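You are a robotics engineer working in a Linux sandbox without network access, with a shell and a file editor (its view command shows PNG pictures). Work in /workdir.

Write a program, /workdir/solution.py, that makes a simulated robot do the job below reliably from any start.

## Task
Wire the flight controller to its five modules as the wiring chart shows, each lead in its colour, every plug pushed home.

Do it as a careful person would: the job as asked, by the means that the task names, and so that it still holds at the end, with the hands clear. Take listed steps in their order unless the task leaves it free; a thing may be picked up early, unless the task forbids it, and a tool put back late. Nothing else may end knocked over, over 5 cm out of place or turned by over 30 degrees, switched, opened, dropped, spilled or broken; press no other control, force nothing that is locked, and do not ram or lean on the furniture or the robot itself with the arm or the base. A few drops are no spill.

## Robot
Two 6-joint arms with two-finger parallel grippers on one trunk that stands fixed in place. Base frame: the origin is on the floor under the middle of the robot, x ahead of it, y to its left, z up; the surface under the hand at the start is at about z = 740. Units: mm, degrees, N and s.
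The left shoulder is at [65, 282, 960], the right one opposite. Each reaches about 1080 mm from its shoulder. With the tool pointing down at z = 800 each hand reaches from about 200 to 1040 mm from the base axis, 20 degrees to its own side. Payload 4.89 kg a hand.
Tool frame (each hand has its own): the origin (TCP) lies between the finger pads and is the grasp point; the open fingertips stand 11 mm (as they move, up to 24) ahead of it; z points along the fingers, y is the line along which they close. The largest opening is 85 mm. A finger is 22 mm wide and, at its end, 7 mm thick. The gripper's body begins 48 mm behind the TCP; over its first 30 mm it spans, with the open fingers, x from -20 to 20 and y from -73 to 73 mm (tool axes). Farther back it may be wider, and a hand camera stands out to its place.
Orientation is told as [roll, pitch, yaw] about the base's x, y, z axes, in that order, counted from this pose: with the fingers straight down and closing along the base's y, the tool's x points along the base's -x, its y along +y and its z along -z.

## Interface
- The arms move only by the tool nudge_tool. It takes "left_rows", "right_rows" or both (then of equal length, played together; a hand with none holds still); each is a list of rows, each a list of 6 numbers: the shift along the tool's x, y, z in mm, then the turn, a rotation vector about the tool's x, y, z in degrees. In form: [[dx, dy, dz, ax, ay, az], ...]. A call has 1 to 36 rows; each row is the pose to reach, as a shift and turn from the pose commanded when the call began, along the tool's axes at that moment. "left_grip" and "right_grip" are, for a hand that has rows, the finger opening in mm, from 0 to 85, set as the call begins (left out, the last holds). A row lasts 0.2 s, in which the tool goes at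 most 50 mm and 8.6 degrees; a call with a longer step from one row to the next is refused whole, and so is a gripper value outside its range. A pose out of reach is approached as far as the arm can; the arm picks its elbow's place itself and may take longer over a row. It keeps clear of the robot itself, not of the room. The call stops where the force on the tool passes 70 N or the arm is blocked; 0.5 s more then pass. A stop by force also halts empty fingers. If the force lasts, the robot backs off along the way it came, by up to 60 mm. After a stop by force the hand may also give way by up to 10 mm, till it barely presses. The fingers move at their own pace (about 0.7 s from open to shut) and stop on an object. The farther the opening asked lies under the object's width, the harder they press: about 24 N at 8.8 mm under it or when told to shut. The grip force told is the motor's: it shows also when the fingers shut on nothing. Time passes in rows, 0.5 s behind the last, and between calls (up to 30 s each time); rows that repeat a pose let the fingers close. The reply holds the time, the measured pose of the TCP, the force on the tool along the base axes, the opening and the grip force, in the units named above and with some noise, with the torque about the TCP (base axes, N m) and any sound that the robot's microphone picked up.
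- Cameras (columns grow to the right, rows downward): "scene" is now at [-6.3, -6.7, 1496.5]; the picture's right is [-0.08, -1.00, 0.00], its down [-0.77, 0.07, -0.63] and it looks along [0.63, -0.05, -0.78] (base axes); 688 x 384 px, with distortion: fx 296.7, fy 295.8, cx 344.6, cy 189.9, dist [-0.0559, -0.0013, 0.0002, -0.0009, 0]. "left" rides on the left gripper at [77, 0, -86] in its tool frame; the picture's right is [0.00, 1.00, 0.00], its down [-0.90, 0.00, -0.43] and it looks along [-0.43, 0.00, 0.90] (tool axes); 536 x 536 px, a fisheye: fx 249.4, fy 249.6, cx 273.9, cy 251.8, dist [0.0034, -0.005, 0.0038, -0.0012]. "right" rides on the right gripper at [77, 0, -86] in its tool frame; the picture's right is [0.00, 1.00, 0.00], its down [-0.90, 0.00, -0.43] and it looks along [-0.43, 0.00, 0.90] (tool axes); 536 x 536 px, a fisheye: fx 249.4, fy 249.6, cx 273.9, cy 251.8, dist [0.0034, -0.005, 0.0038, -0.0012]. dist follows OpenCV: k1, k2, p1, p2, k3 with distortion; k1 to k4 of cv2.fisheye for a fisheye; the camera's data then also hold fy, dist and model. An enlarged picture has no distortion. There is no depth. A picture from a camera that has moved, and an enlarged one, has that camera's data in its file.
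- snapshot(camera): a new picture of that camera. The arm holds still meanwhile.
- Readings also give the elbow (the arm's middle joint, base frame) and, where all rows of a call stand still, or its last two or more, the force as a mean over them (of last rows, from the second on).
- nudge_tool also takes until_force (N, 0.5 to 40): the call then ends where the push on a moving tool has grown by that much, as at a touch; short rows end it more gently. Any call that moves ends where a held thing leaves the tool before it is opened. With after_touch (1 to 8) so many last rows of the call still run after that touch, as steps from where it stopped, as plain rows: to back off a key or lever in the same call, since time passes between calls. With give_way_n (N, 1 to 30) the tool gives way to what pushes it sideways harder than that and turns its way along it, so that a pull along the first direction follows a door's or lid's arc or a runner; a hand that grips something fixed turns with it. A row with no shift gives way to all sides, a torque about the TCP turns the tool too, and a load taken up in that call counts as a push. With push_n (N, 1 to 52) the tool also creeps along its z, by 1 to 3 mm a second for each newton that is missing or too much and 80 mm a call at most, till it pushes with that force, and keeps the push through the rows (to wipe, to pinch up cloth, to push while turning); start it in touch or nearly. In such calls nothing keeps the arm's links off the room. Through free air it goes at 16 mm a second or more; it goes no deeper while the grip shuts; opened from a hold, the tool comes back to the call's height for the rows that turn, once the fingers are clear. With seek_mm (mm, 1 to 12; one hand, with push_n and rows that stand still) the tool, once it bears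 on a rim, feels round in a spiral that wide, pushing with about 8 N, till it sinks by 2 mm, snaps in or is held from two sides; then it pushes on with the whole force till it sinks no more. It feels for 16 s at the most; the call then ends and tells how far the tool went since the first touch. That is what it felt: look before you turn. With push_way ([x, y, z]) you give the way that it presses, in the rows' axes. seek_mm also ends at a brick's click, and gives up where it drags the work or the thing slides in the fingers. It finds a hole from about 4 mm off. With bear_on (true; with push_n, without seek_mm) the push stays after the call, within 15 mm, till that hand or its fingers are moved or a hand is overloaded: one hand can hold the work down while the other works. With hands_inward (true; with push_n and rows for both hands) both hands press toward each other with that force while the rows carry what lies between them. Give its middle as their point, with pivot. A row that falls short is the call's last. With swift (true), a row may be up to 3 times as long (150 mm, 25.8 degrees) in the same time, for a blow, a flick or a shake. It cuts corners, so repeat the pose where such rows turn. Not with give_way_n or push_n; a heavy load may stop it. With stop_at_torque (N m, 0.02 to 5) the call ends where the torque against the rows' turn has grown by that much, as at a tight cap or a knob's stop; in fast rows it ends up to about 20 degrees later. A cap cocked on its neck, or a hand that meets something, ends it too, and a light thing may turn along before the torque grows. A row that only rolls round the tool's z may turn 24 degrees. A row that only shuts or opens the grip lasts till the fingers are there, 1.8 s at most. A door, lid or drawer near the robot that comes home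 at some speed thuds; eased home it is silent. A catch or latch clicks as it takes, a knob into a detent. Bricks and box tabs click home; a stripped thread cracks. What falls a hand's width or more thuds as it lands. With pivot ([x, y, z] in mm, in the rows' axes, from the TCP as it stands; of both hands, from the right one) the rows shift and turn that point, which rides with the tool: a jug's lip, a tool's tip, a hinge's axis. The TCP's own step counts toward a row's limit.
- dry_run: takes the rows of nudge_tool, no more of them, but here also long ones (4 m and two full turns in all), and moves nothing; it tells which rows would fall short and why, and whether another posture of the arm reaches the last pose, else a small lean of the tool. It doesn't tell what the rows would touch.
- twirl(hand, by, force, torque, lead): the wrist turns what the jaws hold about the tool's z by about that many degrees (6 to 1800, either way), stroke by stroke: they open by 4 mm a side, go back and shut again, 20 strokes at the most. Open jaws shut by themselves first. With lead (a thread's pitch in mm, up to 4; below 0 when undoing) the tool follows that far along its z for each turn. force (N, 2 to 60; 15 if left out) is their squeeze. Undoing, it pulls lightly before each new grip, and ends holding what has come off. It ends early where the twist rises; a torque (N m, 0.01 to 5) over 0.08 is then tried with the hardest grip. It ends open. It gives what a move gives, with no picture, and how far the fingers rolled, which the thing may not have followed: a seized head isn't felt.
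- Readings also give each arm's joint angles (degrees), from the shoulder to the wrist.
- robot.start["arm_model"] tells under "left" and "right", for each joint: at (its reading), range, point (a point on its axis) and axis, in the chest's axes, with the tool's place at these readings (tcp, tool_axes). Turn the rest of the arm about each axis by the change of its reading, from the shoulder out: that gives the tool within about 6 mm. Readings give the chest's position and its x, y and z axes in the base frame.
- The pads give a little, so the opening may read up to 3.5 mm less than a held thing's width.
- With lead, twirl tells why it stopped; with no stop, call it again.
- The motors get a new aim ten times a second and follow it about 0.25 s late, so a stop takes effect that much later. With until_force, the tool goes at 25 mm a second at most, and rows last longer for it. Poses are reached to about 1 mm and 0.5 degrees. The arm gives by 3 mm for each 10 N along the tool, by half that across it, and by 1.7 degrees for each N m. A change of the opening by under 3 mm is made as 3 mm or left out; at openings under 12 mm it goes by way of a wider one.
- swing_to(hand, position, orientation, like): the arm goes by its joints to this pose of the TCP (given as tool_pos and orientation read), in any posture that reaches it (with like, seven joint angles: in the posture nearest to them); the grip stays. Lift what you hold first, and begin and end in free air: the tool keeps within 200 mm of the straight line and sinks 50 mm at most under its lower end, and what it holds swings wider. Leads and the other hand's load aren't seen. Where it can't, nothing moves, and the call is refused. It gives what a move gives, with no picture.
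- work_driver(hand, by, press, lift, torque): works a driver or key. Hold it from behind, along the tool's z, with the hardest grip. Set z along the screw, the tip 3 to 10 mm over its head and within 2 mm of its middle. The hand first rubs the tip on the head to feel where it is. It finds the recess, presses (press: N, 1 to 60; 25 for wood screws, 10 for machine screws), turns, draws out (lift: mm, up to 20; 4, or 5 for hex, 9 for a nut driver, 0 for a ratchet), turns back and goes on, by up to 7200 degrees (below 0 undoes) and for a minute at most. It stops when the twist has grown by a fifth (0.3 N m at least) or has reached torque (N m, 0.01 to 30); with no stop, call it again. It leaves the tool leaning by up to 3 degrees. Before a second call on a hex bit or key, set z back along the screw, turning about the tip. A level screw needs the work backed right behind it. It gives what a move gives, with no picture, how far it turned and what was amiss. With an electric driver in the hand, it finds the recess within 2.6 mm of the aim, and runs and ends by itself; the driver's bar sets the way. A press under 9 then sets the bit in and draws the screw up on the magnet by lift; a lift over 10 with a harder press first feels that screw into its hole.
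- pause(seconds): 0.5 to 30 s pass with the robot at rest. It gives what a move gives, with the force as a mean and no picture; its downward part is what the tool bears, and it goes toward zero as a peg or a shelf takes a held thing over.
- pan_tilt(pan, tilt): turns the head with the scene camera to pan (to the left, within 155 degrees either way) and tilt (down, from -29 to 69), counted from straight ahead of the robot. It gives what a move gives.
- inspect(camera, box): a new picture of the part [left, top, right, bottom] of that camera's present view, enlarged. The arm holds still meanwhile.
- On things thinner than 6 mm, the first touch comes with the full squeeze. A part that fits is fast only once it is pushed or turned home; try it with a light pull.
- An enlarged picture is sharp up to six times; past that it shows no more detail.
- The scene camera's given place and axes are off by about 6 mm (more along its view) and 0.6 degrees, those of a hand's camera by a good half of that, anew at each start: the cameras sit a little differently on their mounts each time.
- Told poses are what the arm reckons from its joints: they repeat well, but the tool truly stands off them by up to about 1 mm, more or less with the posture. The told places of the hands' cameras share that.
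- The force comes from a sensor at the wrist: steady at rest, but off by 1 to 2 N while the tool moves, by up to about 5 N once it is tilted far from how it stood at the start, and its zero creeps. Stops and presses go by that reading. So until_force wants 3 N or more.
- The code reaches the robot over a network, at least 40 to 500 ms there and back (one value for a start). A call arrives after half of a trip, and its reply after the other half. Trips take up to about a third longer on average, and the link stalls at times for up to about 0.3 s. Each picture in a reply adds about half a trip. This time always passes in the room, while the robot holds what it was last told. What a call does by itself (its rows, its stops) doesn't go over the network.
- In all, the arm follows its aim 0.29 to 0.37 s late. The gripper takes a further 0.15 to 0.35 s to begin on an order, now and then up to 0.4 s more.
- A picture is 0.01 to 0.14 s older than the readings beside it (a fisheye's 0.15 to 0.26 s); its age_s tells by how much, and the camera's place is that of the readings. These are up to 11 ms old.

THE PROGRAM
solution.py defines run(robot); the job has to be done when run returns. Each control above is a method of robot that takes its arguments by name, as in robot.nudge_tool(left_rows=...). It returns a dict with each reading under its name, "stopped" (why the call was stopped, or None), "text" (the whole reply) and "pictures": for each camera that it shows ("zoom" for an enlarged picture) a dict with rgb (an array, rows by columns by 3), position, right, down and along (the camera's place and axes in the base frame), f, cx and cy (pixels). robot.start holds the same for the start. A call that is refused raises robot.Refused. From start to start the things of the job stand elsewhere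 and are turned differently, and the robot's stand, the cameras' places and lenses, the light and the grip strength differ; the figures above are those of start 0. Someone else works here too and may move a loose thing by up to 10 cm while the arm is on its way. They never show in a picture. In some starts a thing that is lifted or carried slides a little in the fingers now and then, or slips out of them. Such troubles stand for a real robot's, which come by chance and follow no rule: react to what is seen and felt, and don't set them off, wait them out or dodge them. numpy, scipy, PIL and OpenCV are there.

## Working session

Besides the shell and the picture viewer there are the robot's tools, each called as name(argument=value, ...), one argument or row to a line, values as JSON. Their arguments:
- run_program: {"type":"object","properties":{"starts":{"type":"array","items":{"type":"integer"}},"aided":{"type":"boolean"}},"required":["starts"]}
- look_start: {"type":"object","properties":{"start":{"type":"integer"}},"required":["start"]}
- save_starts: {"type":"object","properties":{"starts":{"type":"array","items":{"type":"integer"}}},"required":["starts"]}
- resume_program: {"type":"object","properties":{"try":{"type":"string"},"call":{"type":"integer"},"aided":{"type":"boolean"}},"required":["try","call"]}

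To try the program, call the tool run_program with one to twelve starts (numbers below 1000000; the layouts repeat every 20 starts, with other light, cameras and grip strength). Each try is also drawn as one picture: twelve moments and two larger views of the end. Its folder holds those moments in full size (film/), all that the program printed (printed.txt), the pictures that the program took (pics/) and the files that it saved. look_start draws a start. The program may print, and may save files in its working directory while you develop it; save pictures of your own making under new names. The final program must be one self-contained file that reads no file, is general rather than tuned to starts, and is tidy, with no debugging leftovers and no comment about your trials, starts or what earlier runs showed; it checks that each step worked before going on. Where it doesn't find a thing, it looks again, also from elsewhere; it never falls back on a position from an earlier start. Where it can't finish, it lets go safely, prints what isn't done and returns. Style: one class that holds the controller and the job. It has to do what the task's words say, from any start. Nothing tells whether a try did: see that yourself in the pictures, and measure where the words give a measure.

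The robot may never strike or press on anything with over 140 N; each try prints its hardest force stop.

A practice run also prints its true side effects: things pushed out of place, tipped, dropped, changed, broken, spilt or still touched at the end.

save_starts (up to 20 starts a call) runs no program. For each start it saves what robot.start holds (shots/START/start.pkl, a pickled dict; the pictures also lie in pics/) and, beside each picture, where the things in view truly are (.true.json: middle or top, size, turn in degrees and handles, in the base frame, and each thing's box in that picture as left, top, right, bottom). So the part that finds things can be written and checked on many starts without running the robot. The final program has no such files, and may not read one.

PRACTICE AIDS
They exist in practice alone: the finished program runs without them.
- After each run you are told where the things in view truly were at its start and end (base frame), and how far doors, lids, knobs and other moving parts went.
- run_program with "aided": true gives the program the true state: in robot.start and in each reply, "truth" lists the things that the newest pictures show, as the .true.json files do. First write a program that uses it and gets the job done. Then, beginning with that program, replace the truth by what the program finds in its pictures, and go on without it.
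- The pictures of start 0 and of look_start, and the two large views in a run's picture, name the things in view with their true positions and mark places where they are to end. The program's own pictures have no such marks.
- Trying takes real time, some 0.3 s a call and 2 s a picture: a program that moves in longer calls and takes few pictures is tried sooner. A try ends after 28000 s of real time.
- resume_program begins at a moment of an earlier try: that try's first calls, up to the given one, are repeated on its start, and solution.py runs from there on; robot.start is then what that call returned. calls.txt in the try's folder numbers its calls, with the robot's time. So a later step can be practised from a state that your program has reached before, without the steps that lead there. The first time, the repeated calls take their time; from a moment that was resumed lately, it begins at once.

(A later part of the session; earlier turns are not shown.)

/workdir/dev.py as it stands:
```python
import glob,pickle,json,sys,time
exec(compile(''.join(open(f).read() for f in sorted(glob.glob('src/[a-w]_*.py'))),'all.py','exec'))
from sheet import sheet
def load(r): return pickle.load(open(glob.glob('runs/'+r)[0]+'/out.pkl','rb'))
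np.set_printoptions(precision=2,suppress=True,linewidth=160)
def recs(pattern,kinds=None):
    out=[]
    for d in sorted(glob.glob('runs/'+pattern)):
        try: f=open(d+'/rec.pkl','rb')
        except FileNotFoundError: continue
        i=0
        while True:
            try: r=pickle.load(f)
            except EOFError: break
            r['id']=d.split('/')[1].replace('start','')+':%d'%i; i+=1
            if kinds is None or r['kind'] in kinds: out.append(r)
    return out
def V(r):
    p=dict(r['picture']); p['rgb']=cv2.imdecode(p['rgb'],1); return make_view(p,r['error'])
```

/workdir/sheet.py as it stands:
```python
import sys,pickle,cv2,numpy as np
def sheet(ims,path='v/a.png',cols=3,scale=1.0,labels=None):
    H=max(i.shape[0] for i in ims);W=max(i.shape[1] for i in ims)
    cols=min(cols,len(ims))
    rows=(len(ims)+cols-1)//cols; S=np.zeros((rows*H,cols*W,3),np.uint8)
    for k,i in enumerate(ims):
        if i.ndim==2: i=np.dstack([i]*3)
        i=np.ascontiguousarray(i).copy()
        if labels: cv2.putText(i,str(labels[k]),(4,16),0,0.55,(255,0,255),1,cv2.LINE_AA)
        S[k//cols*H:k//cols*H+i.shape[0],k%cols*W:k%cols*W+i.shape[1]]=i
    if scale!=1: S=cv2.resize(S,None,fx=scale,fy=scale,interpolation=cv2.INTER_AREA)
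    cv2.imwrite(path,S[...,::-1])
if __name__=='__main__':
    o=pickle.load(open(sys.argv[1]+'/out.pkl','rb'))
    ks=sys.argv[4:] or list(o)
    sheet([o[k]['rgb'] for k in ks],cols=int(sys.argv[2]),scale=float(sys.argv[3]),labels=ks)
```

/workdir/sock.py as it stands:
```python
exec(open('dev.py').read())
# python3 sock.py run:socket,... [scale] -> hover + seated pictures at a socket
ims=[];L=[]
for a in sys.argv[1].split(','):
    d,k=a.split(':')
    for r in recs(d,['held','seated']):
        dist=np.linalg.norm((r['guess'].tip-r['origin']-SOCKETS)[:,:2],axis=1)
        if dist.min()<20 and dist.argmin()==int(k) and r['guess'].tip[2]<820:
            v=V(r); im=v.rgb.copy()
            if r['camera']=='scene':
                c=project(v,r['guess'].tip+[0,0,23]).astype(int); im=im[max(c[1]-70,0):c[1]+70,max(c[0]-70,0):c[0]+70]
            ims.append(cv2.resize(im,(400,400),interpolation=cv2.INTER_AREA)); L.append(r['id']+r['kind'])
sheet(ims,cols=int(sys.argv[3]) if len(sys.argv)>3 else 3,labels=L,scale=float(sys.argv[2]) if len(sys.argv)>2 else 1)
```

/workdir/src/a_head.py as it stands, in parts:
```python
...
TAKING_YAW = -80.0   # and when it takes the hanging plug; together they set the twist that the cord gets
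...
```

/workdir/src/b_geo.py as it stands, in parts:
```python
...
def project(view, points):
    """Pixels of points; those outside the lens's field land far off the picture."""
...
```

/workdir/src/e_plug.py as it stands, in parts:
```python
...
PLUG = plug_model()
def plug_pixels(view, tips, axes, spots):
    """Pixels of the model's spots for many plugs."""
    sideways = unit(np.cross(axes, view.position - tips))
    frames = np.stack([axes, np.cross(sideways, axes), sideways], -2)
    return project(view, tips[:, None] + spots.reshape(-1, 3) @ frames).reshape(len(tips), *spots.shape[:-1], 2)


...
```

View /workdir/v/a.png

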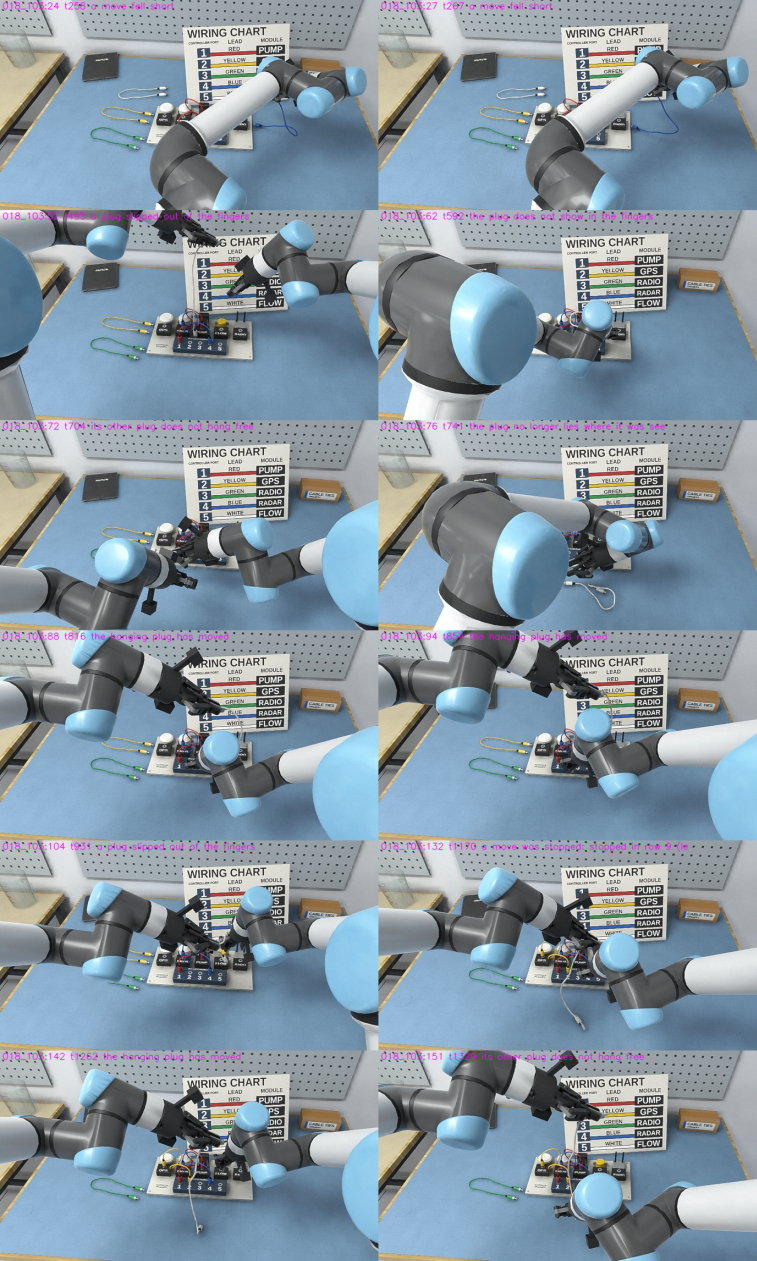

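```bash
cd /workdir && f=runs/018_start103/log.txt; sed -n '89,115p;250,296p' $f | cut -c1-175 | sed 's/  */ /g'
```

```text
 222.2 park<step r 22 [ 449.8 -450.6 1059.7] [ 0.1 -0.1 0.2] F [-0.5 -0.6 1.2] gap 21.6 
 survey scene (45, 260) [('white', array([288., 171.]), 103, '', 0.0), ('white', array([245., 164.]), 103, '', 0.0), ('yellow', array([ 67., 203.]), 81, '', 0.0), ('yellow',
 survey scene (45, -260) [('blue', array([ 96., -196.]), -161, '', 0.15), ('blue', array([ 104., -237.]), -178, '', 0.0)]
 234.1 pick_up<pick_up l 26 [686.1 -0.1 961.6] [ -0.3 42.1 -136.1] F [0.2 1.9 0.7] gap 33.7 
 240.1 pick_up<pick_up l 26 [ 759.1 -138.9 833.7] [ -0.1 54.9 -177.7] F [-1.8 2.3 1.6] gap 33.7 
 look lying left blue ('col 1.00 out 0.22', 'off', array([0.8, 0.1, 0.5]), 'turn 0.7')
 242.7 descend<pick_up l 5 [ 759.8 -138.8 781.4] [ -0.1 54.8 -177.2] F [-1.7 2.5 1.4] gap 19.6 
 244.7 descend<pick_up l 6 [ 759.8 -138.9 763.7] [ -0.1 54.8 -177.3] F [-1.9 2.3 2.1] gap 19.6 
 246.7 close_on<pick_up l 3 [ 759.8 -138.9 763.8] [ -0.1 54.8 -177.3] F [-1.4 2.1 1.9] gap 12.8 
 248.8 pick_up<pick_up l 6 [ 759.6 -139.1 823.4] [ -0.1 54.8 -177.2] F [-1.6 2.8 0.4] gap 12.8 
 look held left blue ('col 0.81 out 0.23', 'off', array([-0.2, -0.5, 0.9]), 'turn 0.2')
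STEP 103 blue ['left'] [0, 7]
 255.7 carry_to_front<take_free_end l 27 [ 763.4 -139.5 885.8] [ 0.3 54.9 -155.1] F [-0.4 2. 0.2] gap 12.8 
 258.2 carry_to_front<take_free_end l 26 [ 767.5 -139.3 919.4] [ 0.3 54.9 -129.4] F [0.7 1.6 0.6] gap 12.8 ['left hand out of reach, approached as far as the arm can: ro'
!!! RuntimeError('a move fell short')
STEP 106 blue ['left'] [0, 7]
 261.4 carry_to_front<take_free_end l 33 [ 766.9 -137.5 929.2] [ 0.3 54.8 -129. ] F [0.5 1.6 0.3] gap 12.8 ['left hand out of reach, approached as far as the arm can: ro'
!!! RuntimeError('a move fell short')
STEP 108 blue ['left'] [0, 7]
 264.5 carry_to_front<take_free_end l 33 [ 765.9 -135.9 939.3] [ 1.5 54.8 -127.4] F [0.5 1.8 0.4] gap 12.8 ['left hand out of reach, approached as far as the arm can: ro'
!!! RuntimeError('a move fell short')
STEP 110 blue ['left'] [0, 7]
 267.7 carry_to_front<take_free_end l 33 [ 764. -133.9 949.7] [ 1.5 54.8 -127.5] F [0.8 1.6 0.5] gap 12.8 ['left hand out of reach, approached as far as the arm can: ro'
!!! RuntimeError('a move fell short')
STEP 112 blue ['left'] [0, 7]
 275.2 lay_down<step l 32 [538.3 199.9 792.7] [ 0.3 -19.9 -80.4] F [-0.7 1.2 1.2] gap 12.8 
 277.2 lay_down<step l 3 [538.2 199.9 792.8] [ 0.3 -19.9 -80.4] F [-0.8 1.1 1.1] gap 39.6 
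STEP 235 white ['left'] [0, 3, 6, 7, 8]
 579.6 park<step r 21 [ 449.9 -449.8 1060.5] [ 0.2 -0.2 -0.2] F [-0.4 -1.3 0.7] gap 21.6 
 584.5 bring<plug_in l 20 [ 668.4 44.1 1004.8] [ 0.1 -13.5 25.4] F [0.2 1. 1.1] gap 12.8 
 589.3 bring<plug_in l 20 [640.8 27.9 966.1] [ 0.2 -34.4 -0.3] F [-1.1 1.8 1.4] gap 12.8 
 592.9 bring<plug_in l 14 [680.7 28.2 830.3] [ 0.2 -34.4 -0.3] F [-1.3 2.4 1. ] gap 12.8 
 look held left white None
!!! RuntimeError('the plug does not show in the fingers')
STEP 242 white ['left'] [0, 3, 6, 7, 8]
 600.8 lay_down<step l 26 [586.8 28.3 794.9] [ -0.1 -19.9 -80.2] F [-1. 1.7 1.4] gap 12.8 
 602.8 lay_down<step l 3 [586.8 28.4 794.9] [ -0.1 -19.9 -80.1] F [-1. 1.6 1.5] gap 39.6 
STEP 244 white [] [0, 3, 6, 7, 8]
 608.4 park<step l 24 [ 450.5 449.8 1060.8] [-0.2 0. 0.1] F [0.5 0.6 1.1] gap 39.6 
 613.9 unplug<step r 23 [743. -27.2 948.6] [ -0.2 -34.8 59.8] F [-1.1 -0.9 1.1] gap 24.9 
 617.1 unplug<step r 11 [755.4 -5.7 848.1] [ -0.2 -34.8 59.8] F [-1.7 -1.5 1.9] gap 24.9 
 620.3 pull_out<unplug r 12 [770.3 19.7 807.7] [ -0.2 -34.8 59.8] F [-1.8 -2.1 1.3] gap 24.9 
 622.1 pull_out<unplug r 3 [770. 19.9 807.9] [ 0. -34.8 59.7] F [-3.1 -0.5 1.6] gap 13.2 
 625.2 pull_out<unplug r 11 [770.5 20.1 837.5] [ -0.2 -34.8 59.8] F [-1.5 -1.4 0.4] gap 13.2 ['heard: pop']
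 look held right white ('col 0.49 out 0.17', 'off', array([-0.5, -0.1, -0. ]), 'turn 1.2')
STEP 251 white ['right'] [0, 3, 6, 7]
 632.2 carry_to_front<take_free_end r 27 [723.9 34.9 961. ] [-0.2 -9.9 12.3] F [ 0.2 -1.3 0.6] gap 12.8 
 638.2 carry_to_front<take_free_end r 26 [ 604.9 71.5 1101.3] [ -0.1 54. -110.2] F [-1.8 -2. 1.1] gap 12.8 
 641.7 carry_to_front<take_free_end r 13 [ 605.2 71.7 1176.5] [ -0.1 54. -110.1] F [-1.8 -1.6 0.3] gap 12.8 
 644.1 carry_to_front<take_free_end r 8 [ 553.8 148.4 1176.7] [ -0.1 54. -110.1] F [-1.9 -1.6 0.7] gap 12.8 
 look held right white None
 648.8 take_free_end<step l 12 [452.1 131.4 935.8] [ 0.2 -35. -20. ] F [-1.6 2.1 1.1] gap 39.6 
 648.8 take_free_end<step r 12 [ 553.9 148.6 1166.2] [ -0.1 54. -110.1] F [-1.9 -1.8 0.6] gap 12.8 
 650.8 take_free_end<step l 3 [452.3 131.1 935.5] [ 0.2 -35. -20. ] F [-1.3 2.1 1.2] gap 70.8 
 look swinging left white ('col 0.32 out 0.27', 'off', array([107.4, -83.4, 63. ]), 'turn 18.1')
 656.6 still_lead<take_free_end r 18 [ 553.9 148.1 1056.5] [ -0.1 54. -110.1] F [-1.4 -2.1 1. ] gap 12.8 
 661.3 still_lead<take_free_end r 19 [ 554.1 148.3 1070.4] [ -0.1 54. -110.1] F [-1.9 -1.3 0.7] gap 12.8 
 663.7 still_lead<take_free_end r 8 [ 554.2 148.5 1095.6] [ -0.1 54. -110.1] F [-1.9 -1.1 -0.2] gap 12.8 
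 look swinging left white ('col 0.41 out 0.22', 'off', array([ 6.1, -2.4, 90.4]), 'turn 18.7')
 look hanging left white None
 671.4 still_lead<take_free_end r 21 [554. 147.9 966.4] [ -0.1 54.1 -110.1] F [-1.3 -1.4 0.3] gap 12.8 
 676.1 still_lead<take_free_end r 19 [554.2 147.9 980.2] [ -0.1 54.1 -110.1] F [-2. -0.9 1.3] gap 12.8 
 678.5 still_lead<take_free_end r 8 [ 554.3 148. 1005.2] [ -0.1 54.1 -110.1] F [-1. -2. 0.3] gap 12.8 
 look swinging left white ('col 0.33 out 0.25', 'off', array([ 7.9, -21.8, 90. ]), 'turn 14.2')
 look hanging left white None
 686.2 still_lead<take_free_end r 21 [554.3 147.9 876.3] [ -0.1 54.1 -110.1] F [-1.5 -2.2 0.9] gap 12.8 
 690.9 still_lead<take_free_end r 19 [554.7 147. 890.6] [ -0.1 54.1 -110.1] F [-1.8 -1.9 0.7] gap 12.8 
 693.4 still_lead<take_free_end r 8 [554.6 147.1 915.5] [ -0.1 54.1 -110.1] F [-2.4 -1.6 0.2] gap 12.8 
 look swinging left white None
 697.0 still_lead<take_free_end r 7 [554.7 147.3 876.9] [ -0.1 54.1 -110.1] F [-1.5 -1.8 1.2] gap 12.8 
 701.6 still_lead<take_free_end r 19 [554.8 147.3 890.6] [ -0.1 54.1 -110.1] F [-1.7 -1.8 0.7] gap 12.8 
 704.1 still_lead<take_free_end r 8 [554.9 147.5 916.1] [ -0.1 54. -110.1] F [-1.4 -1.9 0.8] gap 12.8 
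 look swinging left white None
!!! RuntimeError('its other plug does not hang free')
```

```bash
cd /workdir && cat > fits.py <<'E'
exec(open('dev.py').read())
# python3 fits.py run i,j,k|a:b [size] [cols] -> looks with fit (green) and guess (red)
R=recs(sys.argv[1]); idx=range(*map(int,sys.argv[2].split(':'))) if ':' in sys.argv[2] else map(int,sys.argv[2].split(','))
size=int(sys.argv[3]) if len(sys.argv)>3 else 300
ims=[];L=[]
for i in idx:
    r=R[i]
    if 'fit' not in r: continue
    v=V(r); im=v.rgb.copy()
    g=project(v,[r['guess'].tip,r['guess'].tip+46*r['guess'].axis]).astype(np.int32); cv2.polylines(im,[g],False,(255,0,0),1)
    if r['fit']:
        for l in plug_pixels(v,r['fit'].tip[None],r['fit'].axis[None],PLUG.lines)[0]: cv2.polylines(im,[(l*16).astype(np.int32)],False,(0,255,0),1,cv2.LINE_AA,4)
    ims.append(cv2.resize(im,(size,size),interpolation=cv2.INTER_AREA)); L.append('%d %s '%(i,r['kind'][:5])+('%.2f %.2f'%(r['fit'].colour,r['fit'].outline) if r['fit'] else 'None'))
sheet(ims,cols=int(sys.argv[4]) if len(sys.argv)>4 else 1500//size,labels=L)
E
python3 fits.py 018_start103 60,61,63,64,65,66,67,68,69,70,83,84,85,86,87 300
```

```text
(no output)
```

View /workdir/v/a.png

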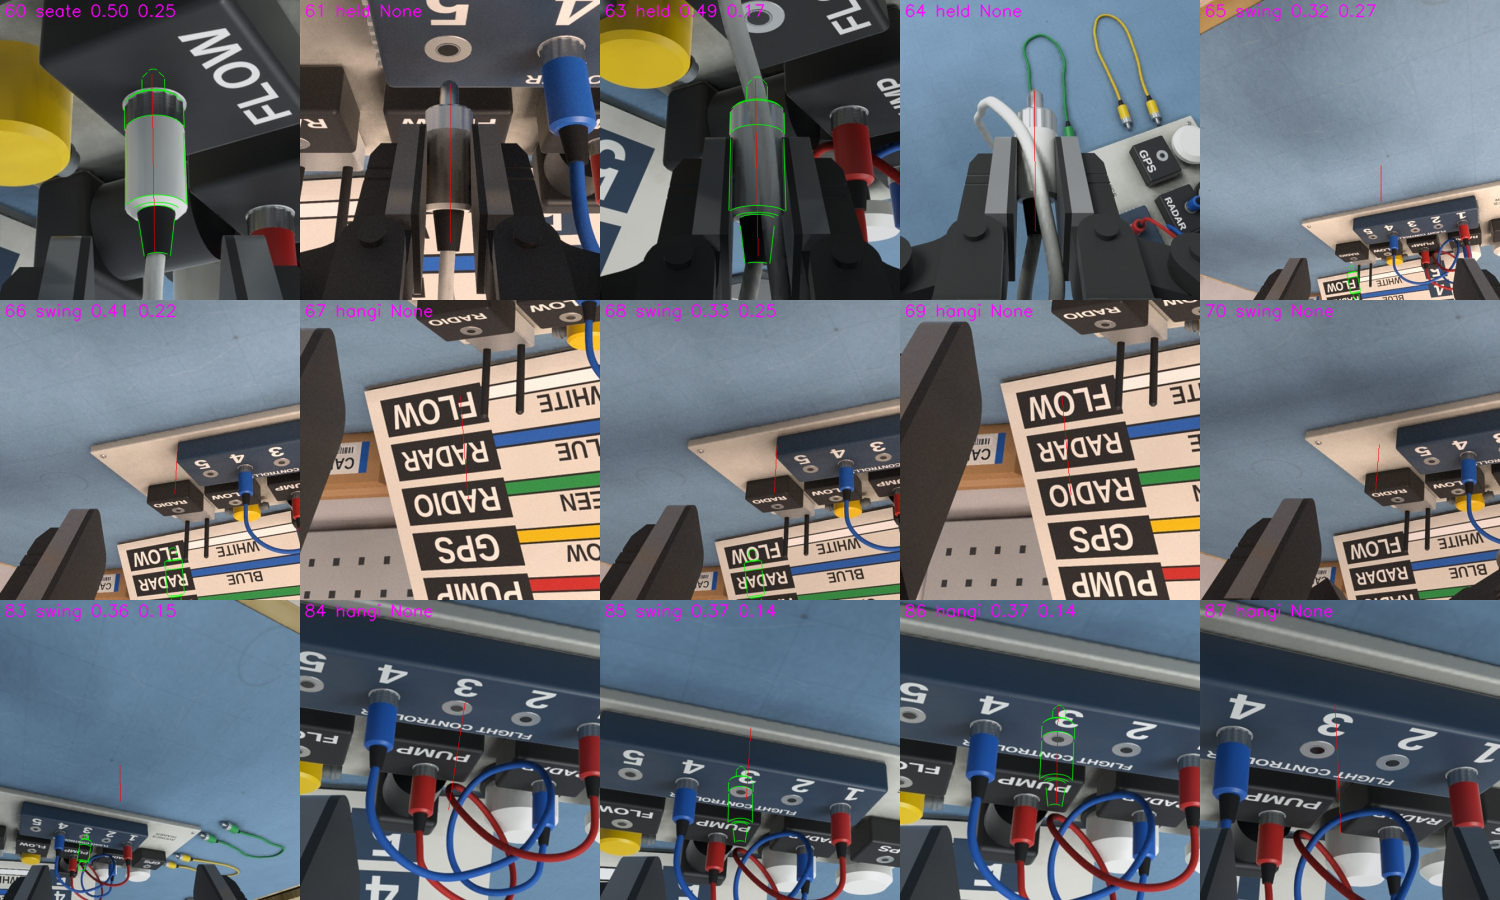

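```bash
cd /workdir && python3 - <<'E'
exec(open('dev.py').read())
R=recs('018_start103')
ims=[];L=[]
for i in (76,88,94,142,151):
    im=V(R[i]).rgb; h,w=im.shape[:2]; ims.append(cv2.resize(im[int(h*.3):,int(w*.36):int(w*.75)],(400,400))); L.append(str(i))
for i in (80,81,82,89,98,99,100):
    ims.append(cv2.resize(V(R[i]).rgb,(400,400),interpolation=cv2.INTER_AREA)); L.append('%d %s'%(i,R[i]['kind']))
sheet(ims,cols=4,labels=L,scale=.9)
E
sed -n '297,335p' runs/018_start103/log.txt | cut -c1-175 | sed 's/  */ /g' | grep -v still_lead
```

```text
STEP 286 white ['right'] [0, 3, 6, 7]
 709.3 park<step l 14 [ 450.9 449.9 1059.9] [ 0.1 -0.2 0. ] F [1.1 0.5 0.9] gap 70.8 
 716.5 lay_down<step r 32 [545.7 71.6 962.4] [ -0.1 15.9 -11.6] F [-1.2 -1.5 0.7] gap 12.8 
 723.7 lay_down<step r 32 [536.4 1.3 794.4] [ 0.1 -19.7 79.7] F [-0.5 -1. 0.9] gap 12.8 
 725.5 lay_down<step r 3 [536.4 1.3 794.4] [ 0.1 -19.7 79.7] F [-0.7 -0.7 1.1] gap 39.6 
STEP 290 white [] [0, 3, 6, 7]
 731.2 park<step r 24 [ 449.9 -450.3 1060.4] [-0.3 -0.1 0.1] F [ 0.1 -0.6 0.9] gap 39.6 
 survey scene (45, 260) [('white', array([-117., 47.]), -88, '', 0.0)]
 survey scene (45, -260) [('white', array([-116., 47.]), -90, 'c', 0.0), ('white', array([-134., -109.]), 86, 'c', 0.02)]
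 741.3 pick_up<pick_up l 30 [580.3 106.2 832.9] [ -0.1 55. -90.3] F [2.6 0.9 1.7] gap 33.7 
 look lying left white None
!!! RuntimeError('the plug no longer lies where it was seen')
STEP 297 white [] [0, 3, 6, 7]
 749.8 park<step l 30 [ 451.2 450.4 1060.1] [ 0.1 0. -0.2] F [0.6 0.8 0.9] gap 33.7 
 survey scene (45, 260) [('white', array([-116., 47.]), -89, '', 0.0), ('yellow', array([ 67., 203.]), 80, '', 0.0), ('yellow', array([112., 196.]), 82, '', 0.0), ('green'
 survey scene (45, -260) [('white', array([-116., 47.]), -90, '', 0.0), ('white', array([-134., -109.]), 86, '', 0.02)]
 760.9 pick_up<pick_up l 29 [564.5 32.8 832.6] [ 0.3 54.9 86.5] F [-2. 2. 1.5] gap 33.7 
 look lying left white ('col 0.36 out 0.16', 'off', array([-13.1, 1.1, 0.1]), 'turn 25.6')
 763.8 descend<pick_up l 7 [569.9 28.6 780.3] [ 0.2 55.2 60.7] F [-0.7 1.3 1.9] gap 19.6 
 765.8 descend<pick_up l 6 [570.9 28.8 763. ] [ 0.2 55.2 60.8] F [-1.1 1.4 1.8] gap 19.6 
 767.6 close_on<pick_up l 3 [570.9 28.8 763.1] [ 0.1 55.2 60.7] F [-0.6 1.4 2.4] gap 13.2 
 769.7 pick_up<pick_up l 6 [570.3 28.6 823.5] [ 0.2 55.2 60.7] F [-1.1 1. 0.5] gap 13.2 
 look held left white None
STEP 308 white ['left'] [0, 3, 6, 7]
 774.9 carry_to_front<take_free_end l 15 [ 600.2 99.4 1109. ] [ 0.4 54.3 110.3] F [-2.2 2.4 0.7] gap 13.2 
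 778.3 carry_to_front<take_free_end l 13 [ 598.8 98.9 1184.4] [ 0.4 54.3 110.3] F [-2.3 2.5 0.5] gap 13.2 
 780.3 carry_to_front<take_free_end l 6 [ 554.1 52.7 1183.6] [ 0.4 54.3 110.3] F [-2. 3.4 1. ] gap 13.2 
 look held left white None
 786.3 take_free_end<step l 19 [ 553.9 53. 1173.1] [ 0.4 54.3 110.3] F [-2.4 2.3 1.2] gap 13.2 
 786.3 take_free_end<step r 19 [452.4 69.8 936.1] [ -0.1 -34.7 19.9] F [-0.4 -0.3 1.9] gap 39.6 
 788.3 take_free_end<step r 3 [452.5 69.7 936.1] [ 0. -34.7 19.9] F [ 0. -0.4 1.9] gap 69.5 
 look swinging right white None
 look swinging right white ('col 0.36 out 0.15', 'off', array([ 88.8, -11.8, 38.2]), 'turn 4.9')
 look hanging right white None
```

View /workdir/v/a.png

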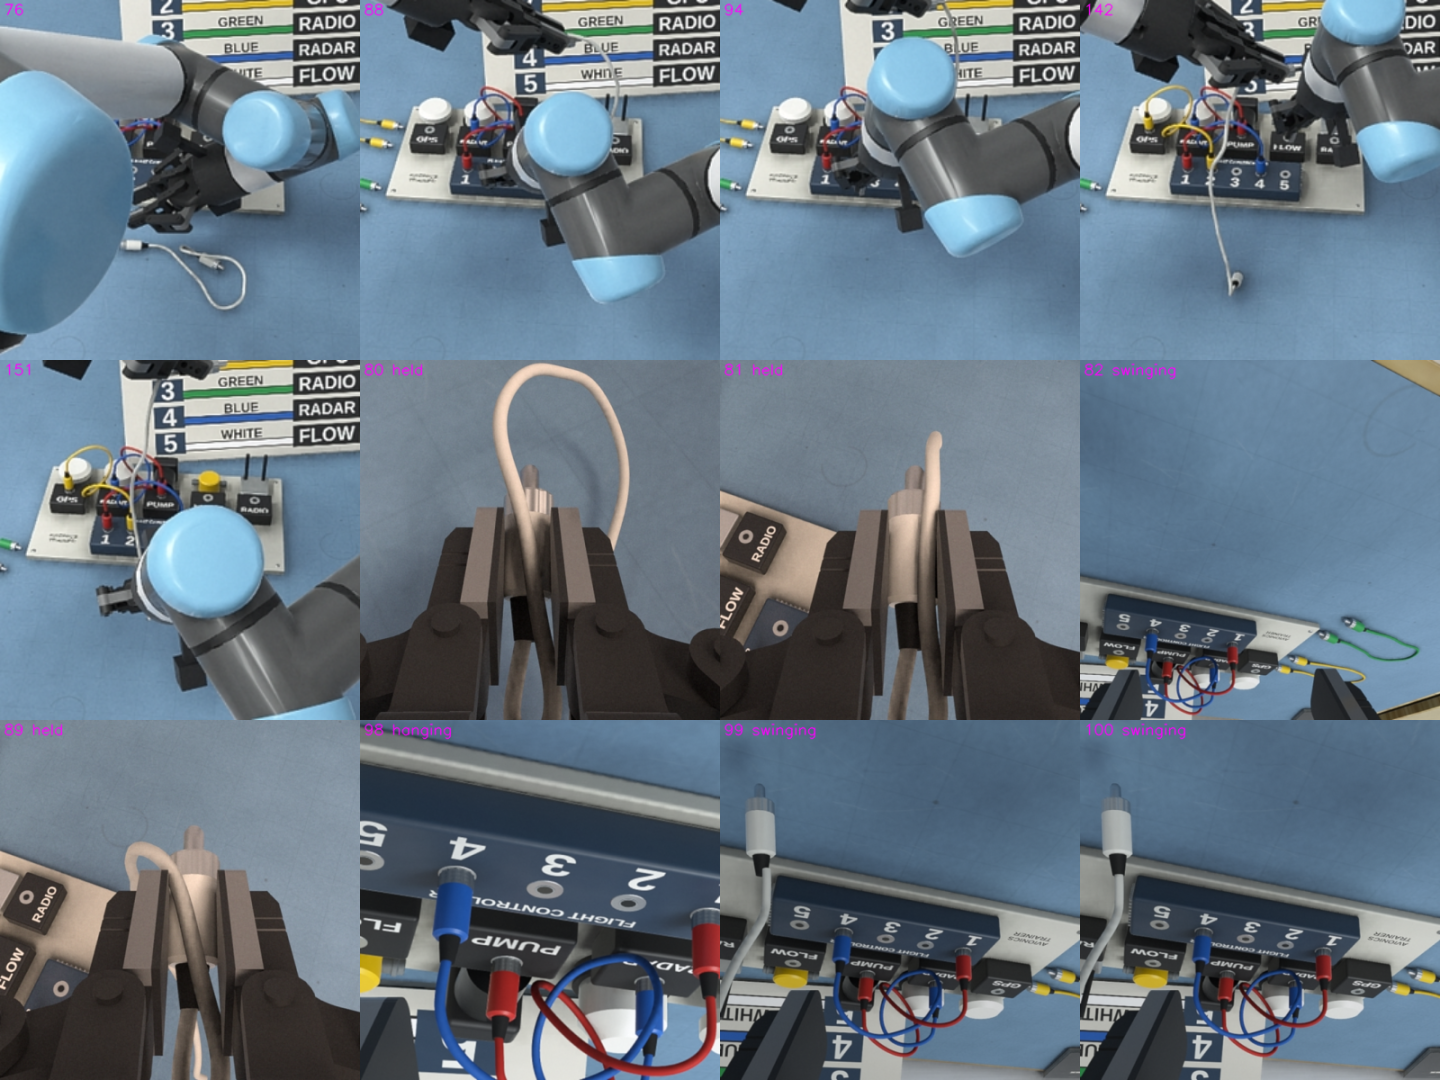

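```bash
cd /workdir
for n in 108 110 111; do echo == $n; grep '!!!\|STEP\|look lying\|draw_out.* 3 \|None' runs/018_start$n/log.txt | sed 's/  */ /g' | cut -c1-120 | awk '/!!!/{p=1} p||/STEP/' | grep -B1 -A1 '!!!\|None\|draw_out' | grep -v '^--' | head -34; done; python3 - <<'E'
exec(open('dev.py').read())
ims=[];L=[]
for d in ('018_start108','018_start110','018_start111'):
    R=recs(d)
    for i,r in enumerate(R):
        if r['kind']=='trouble':
            q=R[i-1]; ims.append(cv2.resize(V(q).rgb,(250,250),interpolation=cv2.INTER_AREA)); L.append(q['id'][4:]+q['kind'][:4]+' '+r['what'][-9:])
sheet(ims,cols=6,labels=L)
E
```

```text
== 108
STEP 18 None [] []
STEP 27 red ['right'] []
STEP 252 green [] [0, 2, 3, 4, 6, 7, 8, 9]
!!! RuntimeError('the fingers came down on something')
STEP 272 yellow [] [0, 2, 3, 4, 6, 7, 8, 9]
 look lying left yellow ('col 0.88 out 0.19', 'off', array([-2.7, -1.4, 2. ]), 'turn 4.6')
!!! RuntimeError('the fingers came down on something')
STEP 293 yellow [] [0, 2, 3, 4, 6, 7, 8, 9]
 710.9 draw_out<fetch_lead l 3 [899. 326.5 764.1] [ 0.1 0.1 -39.4] F [ 0.5 -0.5 0.6] gap 3.2 
 735.1 draw_out<fetch_lead l 3 [485.6 250.8 775. ] [-0.1 -0.1 90.3] F [ 0.6 -1. 0.5] gap 30.4 
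STEP 318 yellow [] [0, 2, 3, 4, 6, 7, 8, 9]
 look lying left yellow ('col 0.94 out 0.26', 'off', array([-2.1, -0.6, -0.3]), 'turn 1.8')
!!! RuntimeError('the fingers came down on something')
STEP 326 yellow [] [0, 2, 3, 4, 6, 7, 8, 9]
 look lying left yellow ('col 1.00 out 0.26', 'off', array([-3.4, -0.9, 5.3]), 'turn 8.0')
!!! RuntimeError('the fingers came down on something')
STEP 334 yellow [] [0, 2, 3, 4, 6, 7, 8, 9]
 817.9 draw_out<fetch_lead l 3 [490.8 250.3 764. ] [ 0. 0.1 -90. ] F [ 0.5 -1.1 1.7] gap 3.5 
 845.9 draw_out<fetch_lead l 3 [485.6 250.1 774.8] [-0.1 -0.2 90. ] F [ 0.1 -0.8 0.6] gap 30.4 
STEP 358 yellow [] [0, 2, 3, 4, 6, 7, 8, 9]
 look lying left yellow ('col 1.00 out 0.24', 'off', array([-2.5, -0.8, -0.1]), 'turn 2.0')
!!! RuntimeError('the fingers came down on something')
STEP 366 yellow [] [0, 2, 3, 4, 6, 7, 8, 9]
STEP 424 yellow [] [0, 1, 2, 3, 4, 5, 6, 7, 8, 9]
 look seated right red None
STEP 441 yellow [] [0, 1, 2, 3, 4, 5, 6, 7, 8, 9]
== 110
STEP 18 None [] []
STEP 27 red ['right'] []
STEP 237 green [] [0, 2, 3, 4, 6, 7, 8, 9]
!!! RuntimeError('the fingers came down on something')
STEP 245 yellow [] [0, 2, 3, 4, 6, 7, 8, 9]
 look lying left yellow ('col 1.00 out 0.23', 'off', array([-1.1, -0.6, -0. ]), 'turn 1.3')
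!!! RuntimeError('the fingers came down on something')
STEP 253 yellow [] [0, 2, 3, 4, 6, 7, 8, 9]
 702.9 draw_out<fetch_lead l 3 [764.2 279.3 764.7] [ 0.1 -0.3 10.7] F [-0.1 0.2 1.1] gap 2.4 
 724.0 draw_out<fetch_lead l 3 [436.4 149.9 775.4] [-0.4 0. 90.1] F [ 0.4 -0.7 0.8] gap 29.6 
STEP 277 yellow [] [0, 2, 3, 4, 6, 7, 8, 9]
STEP 304 yellow ['left', 'right'] [0, 2, 3, 4, 6, 7, 8, 9]
!!! RuntimeError('a plug slipped out of the fingers')
STEP 306 yellow ['left'] [0, 2, 3, 4, 6, 7, 8, 9]
 look lying left yellow ('col 1.00 out 0.27', 'off', array([-0.2, 0.4, -0.7]), 'turn 0.6')
!!! RuntimeError('a plug slipped out of the fingers')
STEP 322 yellow [] [0, 2, 3, 4, 6, 7, 8, 9]
STEP 335 yellow ['left'] [0, 2, 3, 4, 6, 7, 8, 9]
!!! RuntimeError('the fingers did not close on the plug')
STEP 353 yellow ['left'] [0, 2, 3, 4, 6, 7, 8, 9]
 look held right yellow None
STEP 373 yellow ['left', 'right'] [0, 2, 3, 4, 6, 7, 8, 9]
 look held right yellow None
!!! RuntimeError('the plug does not show in the fingers')
STEP 378 yellow ['left', 'right'] [0, 2, 3, 4, 6, 7, 8, 9]
== 111
STEP 18 None [] []
STEP 27 red ['right'] []
STEP 193 white ['left'] [0, 1, 3, 5, 6, 7]
!!! RuntimeError('its other plug does not hang free')
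STEP 227 white ['left'] [0, 1, 3, 5, 6, 7]
```

View /workdir/v/a.png

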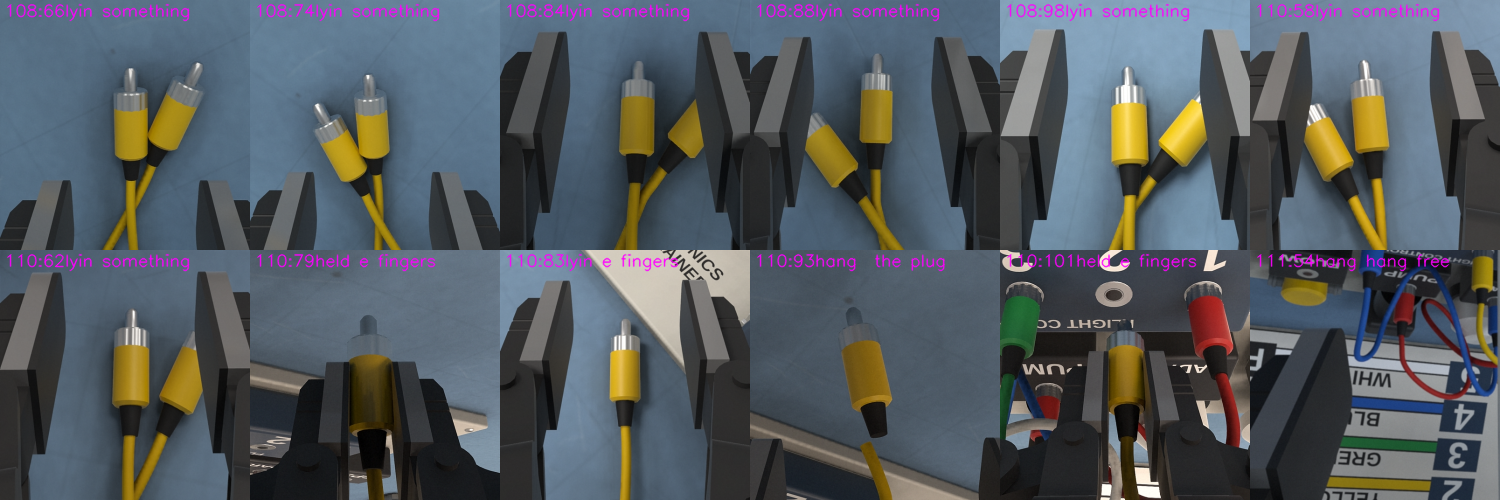

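```bash
cd /workdir && python3 - <<'E'
exec(open('dev.py').read())
R=recs('018_start110')
ims=[];L=[]
for i in (78,79,88,91,92,93,96,99,100,101,103,107):
    ims.append(cv2.resize(V(R[i]).rgb,(360,360),interpolation=cv2.INTER_AREA)); L.append('%d %s t%d'%(i,R[i]['kind'],R[i]['t']))
sheet(ims,cols=4,labels=L)
E
f=runs/018_start110/log.txt; sed -n '/STEP 304/,/STEP 306/p;/STEP 335/,/STEP 378/p' $f | grep -v 'still_lead' | sed 's/  */ /g' | cut -c1-170; grep 'STEP 306' -A12 $f | sed 's/  */ /g' | cut -c1-200
```

```text
STEP 304 yellow ['left', 'right'] [0, 2, 3, 4, 6, 7, 8, 9]
 791.5 bring<plug_in l 13 [ 540.6 104.8 1143.3] [ -0.5 54.1 109.8] F [ 0.4 -3.6 2.8] gap 12.8 
 791.5 bring<plug_in r 13 [545.5 35.9 966.2] [ -0.3 -35.6 0.3] F [ 0.4 0.2 -0.3] gap 2.8 
!!! RuntimeError('a plug slipped out of the fingers')
STEP 306 yellow ['left'] [0, 2, 3, 4, 6, 7, 8, 9]
STEP 335 yellow ['left'] [0, 2, 3, 4, 6, 7, 8, 9]
 884.8 carry_to_front<take_free_end l 33 [509.6 87.3 948.4] [ -0.4 55. -66.5] F [-1.1 1.4 -1.4] gap 12.8 
 892.3 carry_to_front<take_free_end l 33 [ 468.2 42.9 1108.7] [ -0.3 54.7 109.9] F [ 0. -3.6 2.5] gap 13.2 
 895.9 carry_to_front<take_free_end l 13 [ 467.9 42.7 1184.1] [ -0.3 54.7 109.9] F [ 0.1 -3.6 1.7] gap 13.2 
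 898.6 carry_to_front<take_free_end l 9 [ 454.4 -50. 1183.6] [ -0.3 54.7 109.9] F [ 0. -2.6 2.3] gap 13.2 
 look held left yellow ('col 1.00 out 0.23', 'off', array([-0.1, 0.4, 1.3]), 'turn 4.3')
 903.8 take_free_end<step l 15 [ 454.5 -51.9 1175.2] [ 0.2 50.6 110.2] F [ 0.1 -3.5 2.8] gap 12.8 
 903.8 take_free_end<step r 15 [362.8 -51.4 936.2] [ 0. -34.9 34.9] F [-0.1 -1.1 -0.7] gap 23.6 
 906.3 take_free_end<step r 3 [362.9 -51.5 936.1] [ 0. -34.9 34.9] F [-0.1 -1.1 -0.8] gap 70.4 
 look swinging right yellow ('col 0.50 out 0.20', 'off', array([12.3, -3. , 68.2]), 'turn 17.9')
 look swinging right yellow ('col 1.00 out 0.37', 'off', array([-4.4, -4.8, 1.4]), 'turn 18.8')
 look hanging right yellow ('col 1.00 out 0.31', 'off', array([ 0.8, 0.5, -1. ]), 'turn 0.4')
 923.2 take_free_end<step r 7 [424. -13.5 854.1] [ 0.1 -25. 34.7] F [-0.2 -1.4 -0.6] gap 50.4 
 look hanging right yellow ('col 1.00 out 0.28', 'off', array([-0.3, -1.5, -6.5]), 'turn 6.3')
 926.4 take_free_end<step r 6 [442.5 -4.5 806.8] [ 0.1 -25. 34.7] F [ 0.2 -1.2 -0.3] gap 50.4 
 928.5 close_on<take_free_end r 3 [442.5 -4.5 807. ] [ 0.1 -25. 34.7] F [ 0.1 -1.1 -0.2] gap 0.0 
!!! RuntimeError('the fingers did not close on the plug')
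STEP 353 yellow ['left'] [0, 2, 3, 4, 6, 7, 8, 9]
 931.1 park<step r 3 [442.5 -4.5 806.9] [ 0.1 -25. 34.7] F [ 0.1 -1.1 -0.3] gap 24.0 
 936.0 park<step r 20 [ 451. -450.4 1059.2] [-0.1 -0.1 0.1] F [-0.2 -0.2 0. ] gap 24.0 
 938.1 carry_to_front<take_free_end l 6 [ 454.7 -51.3 1110.3] [ 0.2 50.6 110.2] F [ 0.2 -3.5 2.6] gap 12.8 
 941.7 carry_to_front<take_free_end l 13 [ 455. -51.7 1185.1] [ 0.2 50.6 110.1] F [ 0. -2.6 2.1] gap 12.8 
 943.5 carry_to_front<take_free_end l 4 [ 455. -51.7 1185. ] [ 0.2 50.6 110.2] F [-0.1 -2.5 2. ] gap 12.8 
 look held left yellow ('col 1.00 out 0.24', 'off', array([0.3, 0.1, 0.1]), 'turn 0.6')
 948.3 take_free_end<step l 15 [ 454.7 -52. 1175.5] [ 0.2 50.6 110.2] F [ 0. -2.9 2.4] gap 12.8 
 948.3 take_free_end<step r 15 [362.2 -52.1 937.4] [ -0.1 -34.9 35. ] F [ 0.3 -1.3 -0.9] gap 24.0 
 950.4 take_free_end<step r 3 [362.3 -52.1 937.4] [ -0.1 -34.9 35. ] F [ 0.4 -1.2 -0.7] gap 70.0 
 look swinging right yellow ('col 1.00 out 0.29', 'off', array([17.6, -1.1, 40.9]), 'turn 22.4')
 look swinging right yellow ('col 1.00 out 0.29', 'off', array([ 0.9, 0. , -1.2]), 'turn 21.3')
 look hanging right yellow ('col 1.00 out 0.23', 'off', array([-0.3, -0.2, 0.6]), 'turn 0.4')
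 967.0 take_free_end<step r 7 [407.5 -29.4 840.4] [ -0.1 -44.8 34.8] F [ 0.3 -0.7 -0.9] gap 50.0 
 look hanging right yellow ('col 1.00 out 0.27', 'off', array([ 0.9, 0.5, -1.2]), 'turn 0.3')
 970.0 take_free_end<step r 6 [434.9 -10.1 807. ] [ -0.1 -44.8 34.8] F [ 0.4 -0.9 -1. ] gap 50.0 
 972.3 close_on<take_free_end r 3 [434.8 -10.1 807.1] [ -0.1 -44.8 34.8] F [ 0.6 -1.1 -0.9] gap 12.8 
 look held right yellow None
STEP 373 yellow ['left', 'right'] [0, 2, 3, 4, 6, 7, 8, 9]
 978.1 bring<plug_in l 15 [ 542.7 101.7 1143.1] [ 0. 50.3 109.9] F [ 0.4 -2.4 3.1] gap 12.8 
 978.1 bring<plug_in r 15 [549.1 39.9 967. ] [ -0.1 -24.1 0.2] F [ 0. -0.5 0.2] gap 12.8 
 981.9 bring<plug_in l 14 [ 582.7 102. 1070.4] [ 0. 50.3 109.9] F [-0.3 -2.6 2. ] gap 12.8 
 981.9 bring<plug_in r 14 [588.9 39.8 830.9] [ -0.1 -24.1 0.2] F [ 0.1 -0.2 -0.3] gap 12.8 
 look held right yellow None
!!! RuntimeError('the plug does not show in the fingers')
STEP 378 yellow ['left', 'right'] [0, 2, 3, 4, 6, 7, 8, 9]
STEP 306 yellow ['left'] [0, 2, 3, 4, 6, 7, 8, 9]
 794.0 park<step r 3 [545.5 35.9 966.2] [ -0.3 -35.5 0.3] F [ 0.4 0.1 -0.2] gap 23.6 
 799.5 park<step r 22 [ 450.5 -449.9 1059.4] [0. 0.1 0. ] F [-0.4 0. 0.3] gap 23.6 
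 807.0 lay_down<step l 32 [ 487.2 102.4 1072.4] [-0.3 15.6 11.6] F [ 0.1 -0.2 1.6] gap 12.8 
 814.4 lay_down<step l 32 [437.9 100.5 794.9] [ 0.2 -19.7 -80. ] F [ 0.6 -1. 2.6] gap 12.8 
 816.7 lay_down<step l 3 [437.9 100.5 795. ] [ 0.2 -19.7 -80.1] F [ 0.5 -1. 2.8] gap 40.0 
STEP 311 yellow [] [0, 2, 3, 4, 6, 7, 8, 9]
 822.4 park<step l 24 [ 447.7 448.9 1060.1] [ 0.1 -0.1 0. ] F [ 0.4 -1.1 0.6] gap 40.0 
 survey scene (45, 260) [('yellow', array([-149., 91.]), -42, '', 0.18), ('yellow', array([-46., 135.]), -129, '', 0.0)]
 survey scene (45, -260) []
 829.3 pick_up<pick_up l 20 [508.6 176.4 956.6] [ 0.5 43.5 -101.1] F [-0.3 1.3 -0.6] gap 34.0 
 834.1 pick_up<pick_up l 19 [525.5 103.2 833.7] [ 0.4 55. -128.2] F [-0.4 0. -1.2] gap 34.0 
 look lying left yellow ('col 1.00 out 0.27', 'off', array([-0.2, 0.4, -0.7]), 'turn 0.6')
```

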